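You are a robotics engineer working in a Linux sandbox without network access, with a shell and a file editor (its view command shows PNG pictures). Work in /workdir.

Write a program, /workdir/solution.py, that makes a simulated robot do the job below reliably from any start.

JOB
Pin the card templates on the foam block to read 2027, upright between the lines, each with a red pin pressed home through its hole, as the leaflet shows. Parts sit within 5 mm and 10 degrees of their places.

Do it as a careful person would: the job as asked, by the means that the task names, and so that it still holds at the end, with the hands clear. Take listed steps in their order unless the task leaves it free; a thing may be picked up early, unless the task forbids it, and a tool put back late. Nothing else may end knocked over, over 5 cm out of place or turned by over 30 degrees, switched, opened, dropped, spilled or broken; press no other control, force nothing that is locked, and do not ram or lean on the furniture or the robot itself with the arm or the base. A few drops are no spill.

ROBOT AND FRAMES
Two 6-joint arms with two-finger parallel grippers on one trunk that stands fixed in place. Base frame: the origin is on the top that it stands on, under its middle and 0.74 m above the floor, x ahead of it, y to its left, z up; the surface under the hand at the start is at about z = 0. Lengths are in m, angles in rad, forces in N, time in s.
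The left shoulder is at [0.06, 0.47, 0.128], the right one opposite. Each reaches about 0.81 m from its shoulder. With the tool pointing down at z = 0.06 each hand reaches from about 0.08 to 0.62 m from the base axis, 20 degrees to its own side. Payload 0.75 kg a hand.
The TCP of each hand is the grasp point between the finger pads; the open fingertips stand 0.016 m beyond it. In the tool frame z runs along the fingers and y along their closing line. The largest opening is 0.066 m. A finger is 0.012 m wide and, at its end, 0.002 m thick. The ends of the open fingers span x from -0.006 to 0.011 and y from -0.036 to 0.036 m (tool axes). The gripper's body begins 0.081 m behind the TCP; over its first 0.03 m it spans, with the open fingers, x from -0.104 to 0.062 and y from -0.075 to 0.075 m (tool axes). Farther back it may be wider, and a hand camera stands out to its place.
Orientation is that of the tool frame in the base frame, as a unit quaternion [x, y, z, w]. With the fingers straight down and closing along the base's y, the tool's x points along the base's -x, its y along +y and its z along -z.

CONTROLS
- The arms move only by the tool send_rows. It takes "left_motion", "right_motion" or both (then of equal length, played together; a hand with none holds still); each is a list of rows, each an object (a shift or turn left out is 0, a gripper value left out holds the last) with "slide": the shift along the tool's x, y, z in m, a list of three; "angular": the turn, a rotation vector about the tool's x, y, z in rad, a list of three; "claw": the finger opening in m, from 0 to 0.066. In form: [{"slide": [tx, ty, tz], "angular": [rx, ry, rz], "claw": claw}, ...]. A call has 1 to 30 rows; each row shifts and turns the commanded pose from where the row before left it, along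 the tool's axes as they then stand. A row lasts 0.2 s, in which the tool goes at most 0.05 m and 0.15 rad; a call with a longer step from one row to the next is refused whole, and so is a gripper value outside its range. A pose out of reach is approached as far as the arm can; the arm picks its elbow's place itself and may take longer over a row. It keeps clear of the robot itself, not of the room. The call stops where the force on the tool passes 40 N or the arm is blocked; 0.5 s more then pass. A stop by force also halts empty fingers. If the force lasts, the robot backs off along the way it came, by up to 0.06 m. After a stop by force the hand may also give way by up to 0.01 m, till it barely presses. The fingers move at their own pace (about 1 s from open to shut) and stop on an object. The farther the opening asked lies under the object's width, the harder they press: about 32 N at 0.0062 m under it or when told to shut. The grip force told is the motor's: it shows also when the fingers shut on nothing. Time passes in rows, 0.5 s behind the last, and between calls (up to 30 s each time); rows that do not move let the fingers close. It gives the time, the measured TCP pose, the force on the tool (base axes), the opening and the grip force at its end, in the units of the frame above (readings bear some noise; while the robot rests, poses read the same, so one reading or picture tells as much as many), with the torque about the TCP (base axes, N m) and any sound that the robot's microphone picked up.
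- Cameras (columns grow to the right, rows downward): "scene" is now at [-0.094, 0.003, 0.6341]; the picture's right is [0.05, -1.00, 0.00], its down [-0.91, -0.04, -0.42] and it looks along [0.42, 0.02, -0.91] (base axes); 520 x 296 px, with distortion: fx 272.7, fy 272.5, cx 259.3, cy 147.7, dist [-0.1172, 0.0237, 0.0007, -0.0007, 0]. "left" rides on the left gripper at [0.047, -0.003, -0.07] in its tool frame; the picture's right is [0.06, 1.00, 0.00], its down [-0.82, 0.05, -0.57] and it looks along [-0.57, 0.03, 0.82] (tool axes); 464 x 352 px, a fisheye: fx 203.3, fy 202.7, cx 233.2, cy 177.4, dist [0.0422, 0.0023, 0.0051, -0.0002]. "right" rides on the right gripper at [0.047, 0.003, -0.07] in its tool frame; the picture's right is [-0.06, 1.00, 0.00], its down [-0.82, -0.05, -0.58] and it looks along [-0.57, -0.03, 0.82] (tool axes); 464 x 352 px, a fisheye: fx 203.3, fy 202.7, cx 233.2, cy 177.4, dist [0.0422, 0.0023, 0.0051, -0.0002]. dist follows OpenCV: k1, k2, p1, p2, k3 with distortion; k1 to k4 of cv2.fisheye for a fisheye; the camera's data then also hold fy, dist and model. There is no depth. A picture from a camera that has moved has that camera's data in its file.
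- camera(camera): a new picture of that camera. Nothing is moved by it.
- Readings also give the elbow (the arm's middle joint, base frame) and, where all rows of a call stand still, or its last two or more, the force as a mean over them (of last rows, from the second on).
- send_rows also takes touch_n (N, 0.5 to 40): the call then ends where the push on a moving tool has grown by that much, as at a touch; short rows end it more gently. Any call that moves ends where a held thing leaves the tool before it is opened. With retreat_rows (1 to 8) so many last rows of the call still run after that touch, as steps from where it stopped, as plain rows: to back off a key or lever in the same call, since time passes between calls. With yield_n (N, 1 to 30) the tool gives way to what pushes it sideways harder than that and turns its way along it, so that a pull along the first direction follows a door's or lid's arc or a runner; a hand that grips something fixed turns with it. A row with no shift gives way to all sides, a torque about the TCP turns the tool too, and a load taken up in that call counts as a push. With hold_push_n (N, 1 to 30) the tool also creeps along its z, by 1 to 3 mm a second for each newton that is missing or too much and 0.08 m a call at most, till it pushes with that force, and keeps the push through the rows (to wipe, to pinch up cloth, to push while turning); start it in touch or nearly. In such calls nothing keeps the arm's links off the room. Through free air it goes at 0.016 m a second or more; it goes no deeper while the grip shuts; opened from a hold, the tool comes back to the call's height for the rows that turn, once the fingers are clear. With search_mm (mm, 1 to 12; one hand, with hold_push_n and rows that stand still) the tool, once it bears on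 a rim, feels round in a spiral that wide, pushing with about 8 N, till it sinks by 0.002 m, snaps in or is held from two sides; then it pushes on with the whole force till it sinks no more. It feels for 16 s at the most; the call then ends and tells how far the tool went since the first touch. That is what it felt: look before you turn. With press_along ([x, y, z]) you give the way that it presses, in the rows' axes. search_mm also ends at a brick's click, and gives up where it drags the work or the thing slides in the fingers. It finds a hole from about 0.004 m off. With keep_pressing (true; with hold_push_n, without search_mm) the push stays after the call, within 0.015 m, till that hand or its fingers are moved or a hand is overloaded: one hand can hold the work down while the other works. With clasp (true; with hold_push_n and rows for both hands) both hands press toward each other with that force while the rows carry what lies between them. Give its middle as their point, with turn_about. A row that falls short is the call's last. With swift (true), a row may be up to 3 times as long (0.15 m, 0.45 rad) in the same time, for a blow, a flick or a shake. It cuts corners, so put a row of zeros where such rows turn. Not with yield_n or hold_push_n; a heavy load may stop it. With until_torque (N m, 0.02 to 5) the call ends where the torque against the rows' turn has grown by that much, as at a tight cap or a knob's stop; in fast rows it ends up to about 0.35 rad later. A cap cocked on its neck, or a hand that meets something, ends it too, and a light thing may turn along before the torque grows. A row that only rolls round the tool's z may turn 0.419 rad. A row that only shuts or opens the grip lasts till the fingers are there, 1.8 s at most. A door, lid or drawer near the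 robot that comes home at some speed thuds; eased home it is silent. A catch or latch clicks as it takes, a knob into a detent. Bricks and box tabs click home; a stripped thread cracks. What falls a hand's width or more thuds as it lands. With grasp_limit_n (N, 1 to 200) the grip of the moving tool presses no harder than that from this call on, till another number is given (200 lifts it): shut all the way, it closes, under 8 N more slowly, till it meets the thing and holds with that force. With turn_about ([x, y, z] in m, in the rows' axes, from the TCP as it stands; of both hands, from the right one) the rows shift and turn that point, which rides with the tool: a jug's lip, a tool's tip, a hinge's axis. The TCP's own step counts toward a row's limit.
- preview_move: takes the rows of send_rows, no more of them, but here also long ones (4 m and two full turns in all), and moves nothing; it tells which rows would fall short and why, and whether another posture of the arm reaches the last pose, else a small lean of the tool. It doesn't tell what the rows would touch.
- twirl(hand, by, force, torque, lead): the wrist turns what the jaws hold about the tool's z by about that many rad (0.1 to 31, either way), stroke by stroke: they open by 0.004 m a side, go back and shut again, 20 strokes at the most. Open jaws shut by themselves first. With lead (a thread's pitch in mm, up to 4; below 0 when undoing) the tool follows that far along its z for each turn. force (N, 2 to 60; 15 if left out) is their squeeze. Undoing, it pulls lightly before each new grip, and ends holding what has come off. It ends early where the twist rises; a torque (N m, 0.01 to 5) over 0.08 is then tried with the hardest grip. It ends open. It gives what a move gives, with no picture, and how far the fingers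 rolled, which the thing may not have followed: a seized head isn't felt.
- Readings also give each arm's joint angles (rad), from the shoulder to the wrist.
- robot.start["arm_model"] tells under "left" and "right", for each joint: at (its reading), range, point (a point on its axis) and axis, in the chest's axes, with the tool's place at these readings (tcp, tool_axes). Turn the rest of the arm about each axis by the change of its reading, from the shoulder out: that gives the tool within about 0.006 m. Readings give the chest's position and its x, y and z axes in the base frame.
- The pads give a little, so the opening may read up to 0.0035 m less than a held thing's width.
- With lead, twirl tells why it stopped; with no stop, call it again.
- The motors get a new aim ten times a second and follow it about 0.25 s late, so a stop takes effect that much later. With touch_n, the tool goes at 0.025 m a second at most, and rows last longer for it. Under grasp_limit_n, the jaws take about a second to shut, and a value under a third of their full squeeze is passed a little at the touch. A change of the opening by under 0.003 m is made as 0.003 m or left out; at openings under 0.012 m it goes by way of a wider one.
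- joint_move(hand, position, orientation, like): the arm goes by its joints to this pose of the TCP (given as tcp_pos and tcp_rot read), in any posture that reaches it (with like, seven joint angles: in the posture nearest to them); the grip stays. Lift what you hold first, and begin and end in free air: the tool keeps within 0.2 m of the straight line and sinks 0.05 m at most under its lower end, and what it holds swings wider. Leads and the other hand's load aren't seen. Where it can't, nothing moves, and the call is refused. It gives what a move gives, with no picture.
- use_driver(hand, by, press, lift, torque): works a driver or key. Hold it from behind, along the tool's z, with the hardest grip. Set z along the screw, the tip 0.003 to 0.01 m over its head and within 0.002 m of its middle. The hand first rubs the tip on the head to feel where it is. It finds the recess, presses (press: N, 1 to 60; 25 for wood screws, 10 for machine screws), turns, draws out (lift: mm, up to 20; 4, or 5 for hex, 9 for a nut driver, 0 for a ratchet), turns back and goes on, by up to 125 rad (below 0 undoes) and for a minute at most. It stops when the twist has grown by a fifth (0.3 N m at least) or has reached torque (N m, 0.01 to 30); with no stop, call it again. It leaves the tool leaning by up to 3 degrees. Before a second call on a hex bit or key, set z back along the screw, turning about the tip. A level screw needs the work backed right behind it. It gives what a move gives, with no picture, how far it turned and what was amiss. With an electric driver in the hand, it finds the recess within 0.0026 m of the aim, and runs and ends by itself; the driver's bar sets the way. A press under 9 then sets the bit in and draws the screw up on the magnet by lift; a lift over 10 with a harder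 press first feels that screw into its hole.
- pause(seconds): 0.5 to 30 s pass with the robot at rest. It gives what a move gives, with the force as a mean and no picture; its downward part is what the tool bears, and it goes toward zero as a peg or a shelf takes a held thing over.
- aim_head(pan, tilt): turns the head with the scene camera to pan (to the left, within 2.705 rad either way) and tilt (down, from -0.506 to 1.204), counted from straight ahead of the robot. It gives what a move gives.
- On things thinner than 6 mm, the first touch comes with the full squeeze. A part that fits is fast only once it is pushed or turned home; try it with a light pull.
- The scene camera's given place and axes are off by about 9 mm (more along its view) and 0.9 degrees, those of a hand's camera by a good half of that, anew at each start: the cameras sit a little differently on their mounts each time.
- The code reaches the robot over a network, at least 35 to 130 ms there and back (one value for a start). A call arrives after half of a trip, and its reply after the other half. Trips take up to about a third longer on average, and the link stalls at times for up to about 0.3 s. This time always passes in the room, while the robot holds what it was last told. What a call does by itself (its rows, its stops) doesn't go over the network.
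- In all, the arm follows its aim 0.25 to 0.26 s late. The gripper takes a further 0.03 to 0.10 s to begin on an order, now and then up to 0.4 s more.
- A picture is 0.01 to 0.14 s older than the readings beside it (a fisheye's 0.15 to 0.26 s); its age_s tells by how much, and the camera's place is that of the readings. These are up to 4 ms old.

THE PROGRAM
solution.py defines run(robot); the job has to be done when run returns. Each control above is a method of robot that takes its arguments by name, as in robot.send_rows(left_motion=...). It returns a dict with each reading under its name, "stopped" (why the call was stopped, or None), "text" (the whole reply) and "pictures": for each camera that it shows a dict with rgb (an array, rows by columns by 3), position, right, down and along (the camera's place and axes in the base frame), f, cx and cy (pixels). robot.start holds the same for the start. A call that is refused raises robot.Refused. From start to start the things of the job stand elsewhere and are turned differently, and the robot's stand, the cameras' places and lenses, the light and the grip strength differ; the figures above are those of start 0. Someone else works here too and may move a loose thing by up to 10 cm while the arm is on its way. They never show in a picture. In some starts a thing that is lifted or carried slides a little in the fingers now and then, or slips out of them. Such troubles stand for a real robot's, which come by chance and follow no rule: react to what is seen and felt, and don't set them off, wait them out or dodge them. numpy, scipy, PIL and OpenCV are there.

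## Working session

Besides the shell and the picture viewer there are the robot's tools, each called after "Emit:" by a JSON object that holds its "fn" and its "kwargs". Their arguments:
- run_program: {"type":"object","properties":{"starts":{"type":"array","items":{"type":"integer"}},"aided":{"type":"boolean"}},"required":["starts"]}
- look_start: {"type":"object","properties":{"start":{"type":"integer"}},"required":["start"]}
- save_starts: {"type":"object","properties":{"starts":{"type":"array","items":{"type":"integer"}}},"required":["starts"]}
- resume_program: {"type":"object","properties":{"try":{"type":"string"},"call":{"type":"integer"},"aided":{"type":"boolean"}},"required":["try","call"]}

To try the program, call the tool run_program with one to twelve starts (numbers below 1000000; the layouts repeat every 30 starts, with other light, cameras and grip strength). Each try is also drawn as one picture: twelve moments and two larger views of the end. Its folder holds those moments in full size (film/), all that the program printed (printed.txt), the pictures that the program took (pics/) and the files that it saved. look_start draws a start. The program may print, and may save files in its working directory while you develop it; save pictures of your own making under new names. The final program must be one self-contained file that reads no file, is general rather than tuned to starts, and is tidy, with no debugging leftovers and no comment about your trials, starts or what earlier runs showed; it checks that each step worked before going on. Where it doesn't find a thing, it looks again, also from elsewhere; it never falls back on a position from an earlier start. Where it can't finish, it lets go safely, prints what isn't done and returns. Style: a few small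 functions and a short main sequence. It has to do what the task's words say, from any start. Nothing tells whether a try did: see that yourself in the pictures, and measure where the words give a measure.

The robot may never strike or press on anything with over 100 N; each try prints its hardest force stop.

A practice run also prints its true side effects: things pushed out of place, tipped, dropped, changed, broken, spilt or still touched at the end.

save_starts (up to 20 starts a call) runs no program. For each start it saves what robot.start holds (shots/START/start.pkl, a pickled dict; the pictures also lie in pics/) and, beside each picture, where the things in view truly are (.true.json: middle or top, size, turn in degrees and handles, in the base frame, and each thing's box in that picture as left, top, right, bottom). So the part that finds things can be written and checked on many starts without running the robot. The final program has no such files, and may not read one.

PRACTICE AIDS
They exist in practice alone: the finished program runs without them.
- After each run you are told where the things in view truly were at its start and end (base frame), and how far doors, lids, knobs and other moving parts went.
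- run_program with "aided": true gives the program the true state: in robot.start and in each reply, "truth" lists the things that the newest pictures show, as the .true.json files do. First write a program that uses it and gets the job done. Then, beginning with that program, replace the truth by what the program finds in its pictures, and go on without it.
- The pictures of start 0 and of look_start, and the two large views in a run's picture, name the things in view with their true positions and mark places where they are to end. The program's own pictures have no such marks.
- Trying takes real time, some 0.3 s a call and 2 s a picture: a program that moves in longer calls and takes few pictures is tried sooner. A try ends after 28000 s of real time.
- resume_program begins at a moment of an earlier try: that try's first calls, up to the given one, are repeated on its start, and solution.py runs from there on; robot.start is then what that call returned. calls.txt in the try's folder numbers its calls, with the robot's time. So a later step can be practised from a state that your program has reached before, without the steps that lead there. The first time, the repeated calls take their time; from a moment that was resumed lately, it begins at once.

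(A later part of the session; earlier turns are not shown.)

Emit:
{"fn": "run_program", "kwargs": {"starts": [1,2,3,4], "aided": true}}

```text
start 1: the program ran to its end; ended at 594 s after 255 calls; force stops 0; side effects: none; picture: runs/042_start1/film.png
truly, at the start (base frame, m): punched card two middle [0.245, 0.182, 0.019], turned -90.0 degrees; punched card nought middle [0.141, 0.182, 0.019], turned -90.0 degrees; punched card two middle [0.141, 0.258, 0.019], turned -90.0 degrees; punched card seven middle [0.245, 0.258, 0.019], turned -90.0 degrees; red push pin middle [0.153, -0.186, 0.029], turned -90.0 degrees; red push pin middle [0.153, -0.214, 0.029], turned -90.0 degrees; red push pin middle [0.153, -0.242, 0.029], turned -90.0 degrees; red push pin middle [0.153, -0.27, 0.029], turned -90.0 degrees; template leaflet middle [0.465, 0.002, 0.133], turned -93.0 degrees; template work board middle [0.193, 0.0, 0.014], turned -90.0 degrees; ruled foam block middle [0.131, 0.0, 0.032], turned -90.0 degrees
truly, at the end (base frame, m): punched card two middle [0.286, -0.02, 0.012], turned -82.0 degrees; punched card nought middle [0.141, 0.182, 0.019], turned -90.0 degrees; punched card two middle [0.228, -0.08, 0.012], turned 73.0 degrees; punched card seven middle [0.245, 0.258, 0.019], turned -90.0 degrees; red push pin middle [0.153, -0.186, 0.029], turned -90.0 degrees; red push pin middle [0.153, -0.214, 0.029], turned -90.0 degrees; red push pin middle [0.153, -0.242, 0.029], turned -90.0 degrees; red push pin middle [0.153, -0.27, 0.029], turned -90.0 degrees; template work board middle [0.193, 0.0, 0.014], turned -90.0 degrees; ruled foam block middle [0.131, 0.0, 0.032], turned -90.0 degrees; template leaflet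 middle [0.465, 0.002, 0.133], turned -93.0 degrees
Setback with 0 digits pinned: stopped in row 4 (left hand): the held thing left the tool; the commanded pose is now the measured one.
Setback with 0 digits pinned: the overturned 2 is not seen where it should be.
Setback with 0 digits pinned: stopped in row 30 (left hand): the held thing left the tool; the commanded pose is now the measured one.
Not done: the digits 2, 0, 2, 7 are not pinned.

start 2: the program ran to its end; ended at 595 s after 267 calls; force stops 0; side effects: none; picture: runs/042_start2/film.png
truly, at the start (base frame, m): punched card two middle [0.345, 0.082, 0.019], turned -90.0 degrees; punched card nought middle [0.241, 0.082, 0.019], turned -90.0 degrees; punched card two middle [0.241, 0.158, 0.019], turned -90.0 degrees; punched card seven middle [0.345, 0.158, 0.019], turned -90.0 degrees; red push pin middle [0.253, -0.286, 0.029], turned -90.0 degrees; red push pin middle [0.253, -0.314, 0.029], turned -90.0 degrees; red push pin middle [0.253, -0.342, 0.029], turned -90.0 degrees; red push pin middle [0.253, -0.37, 0.029], turned -90.0 degrees; ruled foam block middle [0.231, -0.1, 0.032], turned -90.0 degrees; template work board middle [0.293, -0.1, 0.014], turned -90.0 degrees; template leaflet middle [0.553, -0.076, 0.133], turned -93.0 degrees
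truly, at the end (base frame, m): punched card two middle [0.345, 0.082, 0.019], turned -90.0 degrees; punched card nought middle [0.241, 0.082, 0.019], turned -90.0 degrees; punched card two middle [0.241, 0.158, 0.019], turned -90.0 degrees; punched card seven middle [0.38, -0.116, 0.012], turned 34.0 degrees; red push pin middle [0.253, -0.286, 0.029], turned -90.0 degrees; red push pin middle [0.253, -0.314, 0.029], turned -90.0 degrees; red push pin middle [0.253, -0.342, 0.029], turned -90.0 degrees; red push pin middle [0.253, -0.37, 0.029], turned -90.0 degrees; ruled foam block middle [0.231, -0.1, 0.032], turned -90.0 degrees; template work board middle [0.293, -0.1, 0.014], turned -90.0 degrees; template leaflet middle [0.553, -0.076, 0.133], turned -93.0 degrees
Setback with 0 digits pinned: the overturned 7 is not seen where it should be.
All four digits are pinned upright.

start 3: the program ran to its end; ended at 612 s after 276 calls; force stops 0; side effects: none; picture: runs/042_start3/film.png
truly, at the start (base frame, m): punched card two middle [0.245, 0.182, 0.019], turned -90.0 degrees; punched card nought middle [0.141, 0.182, 0.019], turned -90.0 degrees; punched card two middle [0.141, 0.258, 0.019], turned -90.0 degrees; punched card seven middle [0.245, 0.258, 0.019], turned -90.0 degrees; red push pin middle [0.153, -0.186, 0.029], turned -90.0 degrees; red push pin middle [0.153, -0.214, 0.029], turned -90.0 degrees; red push pin middle [0.153, -0.242, 0.029], turned -90.0 degrees; red push pin middle [0.153, -0.27, 0.029], turned -90.0 degrees; template leaflet middle [0.456, -0.03, 0.133], turned -94.0 degrees; template work board middle [0.193, 0.0, 0.014], turned -90.0 degrees; ruled foam block middle [0.131, 0.0, 0.032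], turned -90.0 degrees
truly, at the end (base frame, m): punched card two middle [0.245, 0.182, 0.019], turned -90.0 degrees; punched card nought middle [0.141, 0.182, 0.019], turned -90.0 degrees; punched card two middle [0.141, 0.258, 0.019], turned -90.0 degrees; punched card seven middle [0.262, -0.045, 0.012], turned -39.0 degrees; red push pin middle [0.153, -0.186, 0.029], turned -90.0 degrees; red push pin middle [0.153, -0.214, 0.029], turned -90.0 degrees; red push pin middle [0.153, -0.242, 0.029], turned -90.0 degrees; red push pin middle [0.153, -0.27, 0.029], turned -90.0 degrees; template work board middle [0.193, 0.0, 0.014], turned -90.0 degrees; ruled foam block middle [0.131, 0.0, 0.032], turned -90.0 degrees; template leaflet middle [0.456, -0.03, 0.133], turned -94.0 degrees
Setback with 0 digits pinned: stopped in row 11 (left hand): the held thing left the tool; the commanded pose is now the measured one.
Setback with 0 digits pinned: stopped in row 1 (left hand): the held thing left the tool; the commanded pose is now the measured one.
All four digits are pinned upright.

start 4: the program ran to its end; ended at 652 s after 300 calls; force stops 0; side effects: none; picture: runs/042_start4/film.png
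truly, at the start (base frame, m): punched card two middle [0.245, 0.182, 0.019], turned -90.0 degrees; punched card nought middle [0.141, 0.182, 0.019], turned -90.0 degrees; punched card two middle [0.141, 0.258, 0.019], turned -90.0 degrees; punched card seven middle [0.245, 0.258, 0.019], turned -90.0 degrees; red push pin middle [0.153, -0.186, 0.029], turned -90.0 degrees; red push pin middle [0.153, -0.214, 0.029], turned -90.0 degrees; red push pin middle [0.153, -0.242, 0.029], turned -90.0 degrees; red push pin middle [0.153, -0.27, 0.029], turned -90.0 degrees; template leaflet middle [0.445, 0.068, 0.133], turned -91.0 degrees; template work board middle [0.193, 0.0, 0.014], turned -90.0 degrees; ruled foam block middle [0.131, 0.0, 0.032], turned -90.0 degrees
truly, at the end (base frame, m): punched card two middle [0.245, 0.182, 0.019], turned -90.0 degrees; punched card nought middle [0.141, 0.182, 0.019], turned -90.0 degrees; punched card two middle [0.141, 0.258, 0.019], turned -90.0 degrees; punched card seven middle [0.284, 0.036, 0.012], turned -93.0 degrees; red push pin middle [0.153, -0.186, 0.029], turned -90.0 degrees; red push pin middle [0.153, -0.27, 0.029], turned -90.0 degrees; template leaflet middle [0.445, 0.068, 0.133], turned -91.0 degrees; ruled foam block middle [0.131, 0.0, 0.032], turned -90.0 degrees; template work board middle [0.193, 0.0, 0.014], turned -90.0 degrees
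Setback with 0 digits pinned: stopped in row 17 (left hand): the held thing left the tool; the commanded pose is now the measured one.
Setback with 0 digits pinned: stopped in row 17 (left hand): the held thing left the tool; the commanded pose is now the measured one.
All four digits are pinned upright.
```

```bash
cd /workdir; ls; ls runs | tail -20; cat mk.sh; wc -l src/*; grep -E "found card|pick|Setback" runs/042_start{1,2,3,4}/log.txt | head -120
```

```text
__pycache__
dev
mk.sh
old
pics
runs
shots
solution.py
src
start0
v
038_start128
038_start129
038_start130
038_start131
039_start124
039_start127
039_start128
039_start132
039_start133
039_start134
040_start1
040_start2
041_start1
041_start2
041_start25
041_start3
042_start1
042_start2
042_start3
042_start4
#!/bin/bash
# usage: mk.sh final | mk.sh dev [extra hook files]
cd /workdir
cat src/p[1-8]*.py > dev/lib.py
if [ "$1" = final ]; then cp dev/lib.py solution.py; else shift; cat dev/lib.py dev/hook.py "$@" > solution.py; fi
python3 -m py_compile solution.py
   95 src/p1_geom.py
  209 src/p2_shapes.py
  171 src/p3_view.py
  235 src/p4_arm.py
   39 src/p5_find.py
  190 src/p6_bench.py
  228 src/p7_cards.py
  232 src/p8_pins.py
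 1399 total
runs/042_start1/log.txt:  found card 2 (114.4 180.4 -35.0 | -0.0 0.0 -0.3)
runs/042_start1/log.txt:  pick left 2 w 14 h-90 l33 call 23
runs/042_start1/log.txt:  found card 2 (10.4 255.9 -35.0 | 0.0 0.0 -1.0)
runs/042_start1/log.txt:  pick left 2 w 14 h89 l33 call 55
runs/042_start1/log.txt:  found card 2 (112.0 -25.4 -42.0 | 0.0 -0.0 -3.1)
runs/042_start1/log.txt:  pick left 2 w 14 h86 l33 call 89
runs/042_start1/log.txt:  found card 2 (79.2 -38.8 -42.0 | 0.0 -0.0 101.7)
runs/042_start1/log.txt:  pick left 2 w 14 h11 l34 call 120
runs/042_start1/log.txt:!! Setback with 0 digits pinned: stopped in row 4 (left hand): the held thing left the tool; the commanded pose is now the measured one.
runs/042_start1/log.txt:  found card 2 (80.1 -34.7 -42.0 | -0.0 0.0 98.5)
runs/042_start1/log.txt:  pick left 2 w 14 h8 l33 call 151
runs/042_start1/log.txt:  found card overturned 2 (148.3 -14.5 -42.0 | 0.0 0.0 17.2)
runs/042_start1/log.txt:  pick left overturned 2 w 14 h107 l33 call 183
runs/042_start1/log.txt:!! Setback with 0 digits pinned: the overturned 2 is not seen where it should be.
runs/042_start1/log.txt:   at ['work:1514', 'g:1463', 'turn_over:1073', 'lift:999', 'take:994', 'g:1463', 'pick:952', 'expect:466']
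runs/042_start1/log.txt:  found card overturned 2 (139.7 72.4 -42.0 | 0.0 0.0 8.2)
runs/042_start1/log.txt:  pick left overturned 2 w 14 h98 l33 call 202
runs/042_start1/log.txt:  found card 2 (104.7 -28.6 -42.0 | 0.0 -0.0 178.6)
runs/042_start1/log.txt:  pick left 2 w 14 h88 l34 call 234
runs/042_start1/log.txt:!! Setback with 0 digits pinned: stopped in row 30 (left hand): the held thing left the tool; the commanded pose is now the measured one.
runs/042_start2/log.txt:  found card 7 (114.1 254.8 -35.0 | -0.0 0.0 -0.2)
runs/042_start2/log.txt:  pick left 7 w 14 h89 l33 call 22
runs/042_start2/log.txt:  found card overturned 7 (161.2 -26.7 -42.0 | 0.0 -0.0 164.9)
runs/042_start2/log.txt:  pick right overturned 7 w 14 h-105 l34 call 54
runs/042_start2/log.txt:  found card overturned 7 (116.8 -6.9 -42.0 | 0.0 0.0 61.8)
runs/042_start2/log.txt:  pick right overturned 7 w 14 h-91 l33 call 85
runs/042_start2/log.txt:  found card 7 (110.5 16.2 -42.0 | 0.0 -0.0 100.9)
runs/042_start2/log.txt:  pick right 7 w 14 h-105 l34 call 117
runs/042_start2/log.txt:  found card overturned 7 (144.6 18.1 -42.0 | 0.0 0.0 80.2)
runs/042_start2/log.txt:  pick right overturned 7 w 14 h170 l33 call 148
runs/042_start2/log.txt:  found card overturned 7 (113.4 -13.7 -42.0 | 0.0 0.0 54.6)
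runs/042_start2/log.txt:  pick right overturned 7 w 14 h-98 l34 call 184
runs/042_start2/log.txt:!! Setback with 0 digits pinned: the overturned 7 is not seen where it should be.
runs/042_start2/log.txt:   at ['work:1514', 'g:1463', 'turn_over:1073', 'lift:999', 'take:994', 'g:1463', 'pick:952', 'expect:466']
runs/042_start2/log.txt:  found card overturned 7 (84.4 51.9 -42.0 | 0.0 0.0 53.1)
runs/042_start2/log.txt:  pick right overturned 7 w 14 h-36 l20 call 208
runs/042_start2/log.txt:  found card 7 (159.0 25.8 -42.0 | 0.0 -0.0 -158.8)
runs/042_start2/log.txt:  pick right 7 w 14 h111 l33 call 240
runs/042_start3/log.txt:  found card 7 (114.8 255.5 -35.1 | 0.0 0.0 0.2)
runs/042_start3/log.txt:  pick left 7 w 14 h91 l33 call 23
runs/042_start3/log.txt:  found card overturned 7 (158.2 -28.4 -42.0 | -0.0 0.0 164.2)
runs/042_start3/log.txt:  pick left overturned 7 w 14 h-168 l26 call 55
runs/042_start3/log.txt:  found card overturned 7 (102.4 -17.2 -42.0 | 0.0 -0.0 31.2)
runs/042_start3/log.txt:  pick left overturned 7 w 14 h122 l33 call 86
runs/042_start3/log.txt:!! Setback with 0 digits pinned: stopped in row 11 (left hand): the held thing left the tool; the commanded pose is now the measured one.
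runs/042_start3/log.txt:  found card overturned 7 (139.7 -24.9 -42.0 | 0.0 -0.0 107.7)
runs/042_start3/log.txt:  pick left overturned 7 w 14 h-161 l19 call 120
runs/042_start3/log.txt:  found card overturned 7 (129.2 -11.1 -42.0 | 0.0 0.0 -117.7)
runs/042_start3/log.txt:  pick left overturned 7 w 14 h89 l34 call 152
runs/042_start3/log.txt:  found card 7 (145.8 -16.9 -42.0 | 0.0 -0.0 -82.5)
runs/042_start3/log.txt:  pick left 7 w 14 h-171 l26 call 184
runs/042_start3/log.txt:  found card 7 (121.6 -53.5 -42.0 | 0.0 -0.0 13.1)
runs/042_start3/log.txt:  pick left 7 w 14 h103 l33 call 216
runs/042_start3/log.txt:  found card overturned 7 (157.9 -31.6 -42.0 | 0.0 0.0 163.5)
runs/042_start3/log.txt:  pick left overturned 7 w 14 h-169 l26 call 247
runs/042_start3/log.txt:!! Setback with 0 digits pinned: stopped in row 1 (left hand): the held thing left the tool; the commanded pose is now the measured one.
runs/042_start4/log.txt:  found card 7 (114.4 255.7 -35.0 | -0.0 0.0 -0.1)
runs/042_start4/log.txt:  pick left 7 w 14 h90 l34 call 26
runs/042_start4/log.txt:  found card overturned 7 (156.9 -30.8 -42.0 | 0.0 -0.0 167.7)
runs/042_start4/log.txt:  pick left overturned 7 w 14 h-165 l26 call 61
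runs/042_start4/log.txt:!! Setback with 0 digits pinned: stopped in row 17 (left hand): the held thing left the tool; the commanded pose is now the measured one.
runs/042_start4/log.txt:  found card overturned 7 (124.1 4.3 -42.0 | -0.0 -0.0 -122.6)
runs/042_start4/log.txt:  pick left overturned 7 w 14 h84 l34 call 99
runs/042_start4/log.txt:  found card 7 (141.0 -23.3 -42.0 | -0.0 -0.0 -81.9)
runs/042_start4/log.txt:  pick left 7 w 14 h-171 l19 call 131
runs/042_start4/log.txt:!! Setback with 0 digits pinned: stopped in row 17 (left hand): the held thing left the tool; the commanded pose is now the measured one.
runs/042_start4/log.txt:  found card 7 (106.6 8.6 -42.0 | 0.0 0.0 -6.0)
runs/042_start4/log.txt:  pick left 7 w 14 h84 l33 call 169
runs/042_start4/log.txt:  found card overturned 7 (153.9 -31.6 -42.0 | 0.0 -0.0 160.2)
runs/042_start4/log.txt:  pick left overturned 7 w 14 h-172 l26 call 204
runs/042_start4/log.txt:  found card overturned 7 (94.2 -7.1 -42.0 | 0.0 -0.0 -32.0)
runs/042_start4/log.txt:  pick left overturned 7 w 14 h58 l26 call 238
runs/042_start4/log.txt:  found card overturned 7 (137.0 -11.7 -42.0 | -0.0 -0.0 -123.6)
runs/042_start4/log.txt:  pick right overturned 7 w 14 h-96 l33 call 273
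```

```bash
cd /workdir; cat src/p1_geom* src/p2_shapes* src/p3_view*
```

```text
"""Pin the card digits 2027 on the ruled foam block.

The left hand lays each card over its hole, the right hand presses a pin
through it. Things are measured by fitting their outlines to the pictures; the
same fits tell how far each arm truly is from its readings.

Lengths are in mm. A pose is a 4x4 matrix; a twist is a turn (rad) and a shift.
"""
from contextlib import suppress
from itertools import islice, product

import cv2
import numpy as np
from scipy.linalg import block_diag
from scipy.ndimage import grey_closing, map_coordinates
from scipy.spatial.transform import Rotation

DEG = np.pi / 180
UP = np.array([0.0, 0.0, 1.0])


class Trouble(Exception):
    """A step that did not work."""


# ---------------------------------------------------------------- poses

def frame(position=(0, 0, 0), turn=(0, 0, 0)):
    pose = np.eye(4)
    pose[:3, :3] = cv2.Rodrigues(np.array(turn, float))[0]
    pose[:3, 3] = position
    return pose


def yawed(position, yaw):
    return frame(position, UP * yaw)


def placed(pose, points):
    return np.asarray(points, float) @ pose[:3, :3].T + pose[:3, 3]


def inverse(pose):
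    return np.linalg.inv(pose)


def shifted(pose, shift):
    return frame(shift) @ pose


def raised(pose, height):
    return shifted(pose, UP * height)


def twisted(pose, twist):
    """The pose turned about its own origin and shifted, both in base axes."""
    return frame(pose[:3, 3] + twist[3:], twist[:3]) @ frame(-pose[:3, 3]) @ pose


def twist_between(start, end):
    turn = Rotation.from_matrix(end[:3, :3] @ start[:3, :3].T).as_rotvec()
    return np.r_[turn, end[:3, 3] - start[:3, 3]]


def yaw_of(pose):
    return np.arctan2(pose[1, 0], pose[0, 0])


def tilt_of(pose):
    return np.arccos(np.clip(pose[2, 2], -1, 1))


def distance(one, other):
    """How far apart two points are, seen from above."""
    return np.hypot(*(one[:2] - other[:2]))


def unit(vectors):
    return vectors / (np.linalg.norm(vectors, axis=-1, keepdims=True) + 1e-12)


def spread(tilt, yaw, side, height):
    """The covariance of a pose that is unsure by so many degrees and mm."""
    return np.diag([tilt * DEG, tilt * DEG, yaw * DEG, side, side, height]) ** 2


def rotated(options, turns):
    return [*options[turns % len(options):], *options[:turns % len(options)]]


def lattice(half, step):
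    """The points of a grid round the origin, the nearest first."""
    axes = [np.arange(-h, h + 0.01, s) for h, s in zip(half, step)]
    points = np.stack(np.meshgrid(*axes), -1).reshape(-1, len(axes))
    return points[np.argsort(np.linalg.norm(points, axis=1), kind="stable")]


# ---------------------------------------------------------------- the kit

BOARD_Z, REST_Z, RAIL_Z, FOAM_Z = 11.0, 18.0, 28.0, 53.0
RESTS = list(product((114, 10), (182, 258)))
BOXES = [(62, 0, 135, 300, BOARD_Z), (0, 0, 52, 147, RAIL_Z), (0, 0, 42, 132, FOAM_Z),
         (22, -228, 13, 54, RAIL_Z), (320, 0, 100, 240, 100), *[(x, y, 23, 10, REST_Z) for x, y in RESTS]]
HOLES = np.array([[-6, 94.5, 0], [22, 31.5, 0], [-6, -31.5, 0], [0, -99.5, 0]])
SLOTS = np.array([[0, 94.5, 0], [0, 31.5, 0], [0, -31.5, 0], [0, -94.5, 0]])


def line_points(start, end, count):
    """Points along a straight edge, each with the edge's direction."""
    start, end = np.array(start, float), np.array(end, float)
    points = start + np.linspace(0.08, 0.92, count)[:, None] * (end - start)
    return np.c_[points, np.tile(unit(end - start), (count, 1))]


def ring_points(centre, radius, count):
    angle = np.arange(count) * 2 * np.pi / count
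    out = np.c_[np.cos(angle), np.sin(angle), 0 * angle]
    return np.c_[centre + radius * out, np.cross(UP, out)]


def outward(edges, eye):
    """Points and normals of edges that run anticlockwise round a thing, as seen from the eye."""
    return edges[:, :3], unit(np.cross(edges[:, :3] - eye, edges[:, 3:]))


class Shape:
    """A thing with an outline; colour() gives an image in which it is brighter than its ground."""
    GRAIN, RADIUS, HIDDEN_BY, LEANS = 1.0, 40, ["fingers"], [(20, 27, 34), (10, 0)]

    def dark_lines(self, eye, reach):
        return np.zeros((0, 3)), np.zeros((0, 3))

    @staticmethod
    def merit(contrast, inside):
        """How much an edge looks like one of this thing."""
        return contrast


class Foam(Shape):
    """The block with the rings round some holes, from the middle of its top: x up the digits, y to the left."""
    HALF, TOP, RADIUS, GRAIN = np.array([42.0, 132.0]), 0.0, 160, 3.0
    HIDDEN_BY, name = ["fingers", "load"], "block"

    def __init__(self, holes=()):
        x, y = self.HALF
        corners = [(x, -y, 0), (x, y, 0), (-x, y, 0), (-x, -y, 0), (x, -y, 0)]
        rim = [line_points(a, b, count) for a, b, count in zip(corners, corners[1:], (60, 30, 60, 30))]
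        self.edges = np.vstack(rim + [ring_points(hole, 4.6, 24) * [1, 1, 1, -1, -1, -1] for hole in holes])
        self.lines = np.vstack([line_points((x, -145, 0), (x, 145, 0), 70) for x in (-30, 30)])

    def beyond(self, points):
        return (np.abs(points) - self.HALF).max(1)

    @staticmethod
    def colour(rgb):
        return rgb.min(axis=2)

    @staticmethod
    def merit(contrast, inside):
        return np.minimum(contrast, 40) * inside ** 4

    def outline(self, eye):
        return outward(self.edges, eye)

    def dark_lines(self, eye, reach):
        return outward(self.lines, eye) if reach <= NARROW else super().dark_lines(eye, reach)


class Card(Shape):
    """A digit, from the middle of its underside: a round-ended stroke along a path.

    A grip is a point, the heading along which the fingers stand, and the width between them.
    """
    TOP, STROKE, SQUEEZE, GRIP_HEIGHT = 2.0, 7.0, 10, -2.3

    def __init__(self, name, path, hole, grips):
        self.name, self.path, self.hole, self.grips = name, np.array(path, float), np.array(hole), grips
        grid = np.stack(np.meshgrid(np.arange(-32, 32), np.arange(-26, 26)), -1).reshape(-1, 2) + 0.01
        away = self.from_path(grid)
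        near = np.abs(np.linalg.norm(away, axis=1) - self.STROKE) < 0.4
        normals = unit(away[near])
        points = grid[near] - away[near] + self.STROKE * normals
        free = self.beyond(points + 2 * normals) > 1.7
        self.points, self.normals = (np.c_[a[free], np.zeros(free.sum())] for a in (points, normals))
        self.middle = np.r_[grid[self.beyond(grid) < 0].mean(0), 0]

    def from_path(self, points):
        """The vector to each point from the nearest point of the stroke's middle line."""
        start, step = self.path[:-1], np.diff(self.path, axis=0)
        away = points[:, None] - start
        away -= np.clip((away * step).sum(2) / (step * step).sum(1), 0, 1)[..., None] * step
        return away[np.arange(len(points)), np.linalg.norm(away, axis=2).argmin(1)]

    def beyond(self, points):
        return np.linalg.norm(self.from_path(points), axis=1) - self.STROKE

    @staticmethod
    def colour(rgb):
        return rgb[..., 0] - rgb[..., 2]

    def outline(self, eye):
        wall_shows = ((eye - self.points) * self.normals).sum(1) > 0
        points = self.points + np.where(wall_shows, 0.65, 1.0)[:, None] * self.TOP * UP
        return outward(np.c_[points, np.cross(UP, self.normals)], eye)


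class Back(Card):
    """A digit that lies face down. It is best taken by the end of a stroke, the hand leaning far over that end."""
    LEANS = [(34, 27, 20)]

    def __init__(self, card, grips):
        super().__init__(f"overturned {card.name}", card.path * [1, -1], card.hole * [1, -1, 1], grips)


class Pin(Shape):
    """A push pin's head up to some height, from the pin's point, z toward the head."""
    PROFILE = np.array([[15.0, 6.2], [18.0, 6.2], [19.0, 4.9], [29.3, 4.9], [29.4, 6.5], [31.6, 6.5]])
    MIDDLE, SQUEEZE, HIDDEN_BY, name, points = 23.3, 200, [], "pin", np.zeros((1, 3))

    def __init__(self, height=np.inf):
        self.height = height

    def covers(self, eye, points):
        """Whether the sight lines through these points meet the head."""
        rays = points[:, None] + unit(points - eye)[:, None] * np.arange(-24, 24.1, 0.3)[:, None]
        radius = np.interp(rays[..., 2], *self.PROFILE.T, left=-1, right=-1)
        return (np.hypot(rays[..., 0], rays[..., 1]) < radius).any(1)

    @staticmethod
    def flanks(eye, radius, low, high):
        swing = np.arccos(min(radius / (np.hypot(*eye[:2]) + 1e-9), 1))
        feet = [placed(yawed(0, np.arctan2(eye[1], eye[0]) + turn), [radius, 0, 0]) for turn in (swing, -swing)]
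        return np.vstack([line_points(foot + UP * a, foot + UP * b, int(high - low))
                          for foot, (a, b) in zip(feet, [(low, high), (high, low)])])

    @staticmethod
    def colour(rgb):
        return rgb[..., 0] - 1.5 * rgb[..., 1]

    def outline(self, eye):
        edges = [ring_points(UP * height, radius, 40) for height, radius in self.PROFILE[[0, 1, 4, 5]]]
        edges += [self.flanks(eye, radius, low, high)
                  for (low, radius), (high, _) in self.PROFILE.reshape(3, 2, 2)]
        points, normals = outward(np.vstack(edges), eye)
        ahead, behind = (self.covers(eye, points + step * normals) for step in (0.35, -0.35))
        normals[ahead] *= -1
        keep = (ahead != behind) & ~self.covers(eye, points + 1.2 * normals) & (points[:, 2] <= self.height)
        return points[keep], normals[keep]


class Needle(Pin):
    """The part of a pin's needle that shows past the head."""

    @staticmethod
    def colour(rgb):
        return -rgb[..., 0]

    def outline(self, eye):
        edges = np.vstack([self.flanks(eye, 0.95, low, low + 10.5) for low in (3, 3.5)])
        return outward(edges[~self.covers(eye, edges[:, :3] + UP)], eye)


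class LyingPin(Pin):
    """A pin on its side, from the ground under the middle of its head, x toward its point."""
    AXIS = frame((Pin.MIDDLE, 0, 6.35), (0, -90 * DEG, 0))
    GRIP_HEIGHT, grips, points = 1.0, [((0, 0), 0, 12)], np.array([[8.0, 0, 0], [-8, 0, 0]])

    def outline(self, eye):
        points, normals = super().outline(placed(inverse(self.AXIS), eye))
        return placed(self.AXIS, points), normals @ self.AXIS[:3, :3].T


class Fingers(Shape):
    """The fingers in the tool frame, as the hand's camera sees them."""
    BORDER = np.array([[32, 90, -75], [25, 35, -44], [18, 20, -27], [12.2, 7.7, 0.4], [8.84, 0.53, 16.8],
                       [-0.87, 0, 15.6], [-7.6, 1.74, -4.25], [-22, 3, -48], [-30, 4, -100], [-30, 90, -120]])
    HIDDEN_BY, name = [], "pair of fingertips"

    def __init__(self, opening):
        self.borders = [(self.BORDER + [0, opening / 2, 0]) * [1, side, 1] for side in (1, -1)]
        self.edges = np.vstack([line_points(a, b, count) for c in (self.borders[0][3:7], self.borders[1][6:2:-1])
                                for a, b, count in zip(c, c[1:], (14, 8, 14))])

    @staticmethod
    def colour(rgb):
        return -np.minimum(rgb.max(axis=2), 150)

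    def outline(self, eye):
        return outward(self.edges, eye)


ROUND = np.linspace(0, 2 * np.pi, 41)
TWO = Card("2", [(13, 15), (19.4, 10.7), (21.8, 7.1), (22.6, -0.4), (20.8, -9.4), (17.5, -13.6),
                 (12.5, -15), (7.1, -13.4), (-22, 16), (-22, -16)], (-6, 0, 0),
           [((12.7, 0), 0, 44), ((0, 0), 90, 58.6), ((-1, -5.2), -45, 14), ((22.4, 1.5), 90, 14), ((-22, -14), 90, 14)])
NOUGHT = Card("0", np.c_[22 * np.cos(ROUND), 15.4 * np.sin(ROUND)], (22, 0, 0),
              [((0, 0), 0, 44.8), ((0, 0), 90, 58), ((12.6, 12.6), -26, 14), ((12.6, -12.6), 26, 14),
               ((-22, 0), 90, 14), ((-12.6, 12.6), 26, 14), ((-12.6, -12.6), -26, 14)])
SEVEN = Card("7", [(22, 16), (22, -16), (-22, 6)], (0, -5, 0),
             [((22, 0), 0, 46), ((22, 11), 90, 14), ((-4, -3), -26.6, 14), ((-15, 2.5), -26.6, 14)])
DIGITS = [TWO, NOUGHT, TWO, SEVEN]
FACES = {TWO: [TWO, Back(TWO, [((-22, 14), 90, 14), ((22.4, -1.5), 90, 14), ((-1, 5.2), 45, 14)])],
         SEVEN: [SEVEN, Back(SEVEN, [((22, -11), -90, 14), ((-15, -2.5), 206.6, 14)])], NOUGHT: [NOUGHT]}
FOAM, PIN, FLANGE, NEEDLE, LYING_PIN = Foam(), Pin(), Pin(18), Needle(), LyingPin()


# ---------------------------------------------------------------- pictures

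FINE, COARSE, NARROW = (4, 2.5, 1.5, 1.5), (9, 6, 4, 2.5, 2, 1.5), 4
KNOWN = spread(0.001, 0.001, 0.01, 0.01)


def sample(image, pixels):
    return map_coordinates(image, [pixels[..., 1], pixels[..., 0]], order=1, cval=np.nan)


def picture_pose(picture):
    axes = np.array([picture["right"], picture["down"], picture["along"]], float).T
    return frame(1000 * np.array(picture["position"]), Rotation.from_matrix(axes).as_rotvec())


def shifts(half, step):
    """Level twists on a grid, from which to start a fit."""
    return np.pad(lattice(half, (step, step)), ((0, 0), (3, 1)))


def find_edges(shape, image, pixels, across, is_line, reach):
    """How far outward of each pixel the edge or dark line lies, whether one should show, and whether it does.

    The thin lines need not show: a bright light washes them out. A wide search ignores them.
    """
    steps = np.arange(-reach - 2.5, reach + 2.6, 0.5)
    cut = sample(image, pixels[:, None] + steps[:, None] * unit(across)[:, None])
    if reach > NARROW:
        cut = np.where(np.isnan(cut), np.nan, grey_closing(np.nan_to_num(cut), (1, 9)))
    edge = (cut[:, 1:-7] + cut[:, 2:-6] + cut[:, 3:-5] - cut[:, 5:-3] - cut[:, 6:-2] - cut[:, 7:-1]) / 3
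    sides = cut[:, :-8], cut[:, 8:]
    line = (sides[0] + sides[1]) / 2 - cut[:, 4:-4]
    steps, response = steps[4:-4], np.where(is_line[:, None], line, edge)
    rows, merit = np.arange(len(pixels)), shape.merit(response, sides[0])
    peak = (response >= np.roll(response, 1, 1)) & (response >= np.roll(response, -1, 1))
    best = np.nan_to_num(merit * (0.01 + peak) * (1 - 0.3 * (steps / reach) ** 2))[:, 1:-1].argmax(1) + 1
    a, b, c = (response[rows, best + i] for i in (-1, 0, 1))
    offset = steps[best] + 0.5 * np.clip((c - a) / np.maximum(2 * (2 * b - a - c), 1e-6), -1, 1)
    seen, merit = np.isfinite(offset), merit[rows, best]
    strong = np.percentile(merit[seen & ~is_line], 85) if (seen & ~is_line).any() else 0
    even = np.abs(sides[0] - sides[1])[rows, best] < 0.8 * b
    found = seen & np.where(is_line, even & (b > 8), (merit > 0.3 * strong) & (b > 12))
    return np.nan_to_num(offset), np.where(is_line, found, seen), found


class Head:
    """The scene camera: its given pose, and what is known of the error in that."""

    def __init__(self, picture):
        self.given = picture_pose(picture)
        self.error, self.cov = np.zeros(6), spread(1, 1, 9, 15)

    def camera(self, error):
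        return twisted(self.given, error), np.eye(6)


class View:
    """A picture, with the head or arm that carries its camera."""

    def __init__(self, picture, owner):
        self.lens, self.owner, self.rgb, self.masks = picture, owner, picture["rgb"].astype("float32"), {}

    @property
    def camera(self):
        return self.owner.camera(self.owner.error)[0]

    def hide_fingers(self, borders, camera):
        """Leave out what lies within these borders or outside the lens's circle."""
        mask = np.ones(self.rgb.shape[:2], "uint8")
        cv2.circle(mask, (int(self.lens["cx"]), int(self.lens["cy"])), mask.shape[1] // 2 - 5, 0, -1)
        for border in borders:
            points = np.linspace(border, np.roll(border, -1, 0), 8, axis=1).reshape(-1, 3)
            cv2.fillPoly(mask, [self.pixels(points, camera).round().astype("int32")], 1)
        self.masks["fingers"] = cv2.dilate(mask, np.ones((3, 3)))

    def hide_load(self, points, camera):
        self.masks["load"] = np.zeros(self.rgb.shape[:2], "uint8")
        for pixel in self.pixels(points, camera).round().astype(int).tolist():
            cv2.circle(self.masks["load"], pixel, 7, 1, -1)

    def image(self, shape):
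        return np.where(sum(self.masks.get(name, 0) for name in shape.HIDDEN_BY), np.nan, shape.colour(self.rgb))

    def pixels(self, points, camera=None):
        x, y, z = np.moveaxis(placed(inverse(self.camera if camera is None else camera), points), -1, 0)
        k, radius = self.lens["dist"], np.hypot(x, y) + 1e-9
        if self.lens["model"] == "fisheye":
            angle = np.arctan2(radius, z)
            scale = angle * np.polyval([*k[::-1], 1], np.minimum(angle ** 2, 2)) / radius
            u, v = x * scale, y * scale
        else:
            x, y = x / z, y / z
            r2 = np.minimum(x * x + y * y, 2)
            scale = np.polyval([k[4], k[1], k[0], 1], r2)
            u = x * scale + 2 * k[2] * x * y + k[3] * (r2 + 2 * x * x)
            v = y * scale + 2 * k[3] * x * y + k[2] * (r2 + 2 * y * y)
        return np.stack([self.lens["f"] * u + self.lens["cx"], self.lens["fy"] * v + self.lens["cy"]], -1)

    def from_above(self, image, centre, half, step=1.0):
        """The image redrawn on the level plane through centre, with each cell's place."""
        x, y = np.meshgrid(*(np.arange(-h, h + 0.1, step) for h in half), indexing="ij")
        places = centre + np.stack([x, y, 0 * x], -1)
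        return np.nan_to_num(sample(image, self.pixels(places))), places

    def behind(self, point, height):
        """The place at this height that shows where the point does."""
        ray = point - self.camera[:3, 3]
        return point + ray * (height - point[2]) / ray[2]

    def trace(self, shape, pose, camera, reach):
        """The shape as it would show: points, normals, which are lines, pixels, pixels per mm outward."""
        eye = placed(inverse(pose), camera[:3, 3])
        edges, lines = shape.outline(eye), shape.dark_lines(eye, reach)
        points, normals = (np.vstack(part) for part in zip(edges, lines))
        points, normals = placed(pose, points), normals @ pose[:3, :3].T
        pixels = self.pixels(points, camera)
        across = 10 * (self.pixels(points + 0.1 * normals, camera) - pixels)
        return points, normals, np.arange(len(points)) >= len(edges[0]), pixels, across

    def settle(self, shape, guess, prior, change, reaches, held):
        """Draw an outline onto the edges near it; change holds the twist, the camera's error and the blur."""
        image = self.image(shape)
        for reach in reaches:
            pose = twisted(guess, change[:6])
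            camera, basis = self.owner.camera(self.owner.error + change[6:-1])
            points, normals, is_line, pixels, across = self.trace(shape, pose, camera, reach)
            offset, seen, found = find_edges(shape, image, pixels, across, is_line, reach)
            by_pose, by_camera = (np.c_[np.cross(points - origin[:3, 3], normals), normals]
                                  * np.linalg.norm(across, axis=1)[:, None] for origin in (pose, camera))
            slope = np.c_[by_pose, -by_camera @ basis * (not held), ~is_line]
            wanted = offset + slope[:, :-1] @ change[:-1]
            for scale in np.linspace(0.6, 0.2, 5) * reach:
                weight = found / (1 + ((wanted - slope @ change) / scale) ** 2) / (0.35 * reach) ** 2
                information = prior + slope.T @ (slope * weight[:, None])
                change = np.linalg.solve(information, slope.T @ (weight * wanted))
        matched, surprise = (found & (np.abs(wanted - slope @ change) < 0.7)).sum(), change @ prior @ change
        match = matched / max(seen.sum(), len(seen) / 5, 12) * (surprise < 60)
        return matched - surprise / 2, match, change, information

    def fit(self, shape, guess, doubt, reaches=FINE, starts=np.zeros((1, 6)), least=0.5, held=False):
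        """Fit a shape's outline and return its pose, or None if too little of it is there.

        The camera's error is refined in the same go, unless the thing moves with the camera.
        """
        owner = self.owner
        prior = np.linalg.inv(block_diag(doubt, owner.cov, [[0.2 ** 2]]))
        tries = [self.settle(shape, guess, prior, np.pad(start, (0, len(prior) - 6)), reaches, held)
                 for start in starts]
        _, self.match, change, information = max(tries, key=lambda result: result[0])
        if self.match < least:
            return None
        cov = np.linalg.inv(information)
        self.doubt, owner.cov, owner.error = cov[:6, :6], cov[6:-1, 6:-1], owner.error + change[6:-1]
        return twisted(guess, change[:6])

    def expect(self, shape, *where, **options):
        """Fit a shape that has to be there."""
        pose = self.fit(shape, *where, **options)
        if pose is None:
            raise Trouble(f"the {shape.name} is not seen where it should be")
        return pose

    def slide(self, shape, guess, moves):
        """The guess, moved to where the shape's outline has the most contrast."""
        image = self.image(shape)
        points, _, _, _, across = self.trace(shape, guess, self.camera, np.inf)
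        pixels, step = self.pixels(points + moves[:, None]), 2.5 * unit(across)
        contrast = np.nan_to_num(sample(image, pixels - step) - sample(image, pixels + step))
        return shifted(guess, moves[np.clip(contrast, -50, 50).mean(1).argmax()])
```

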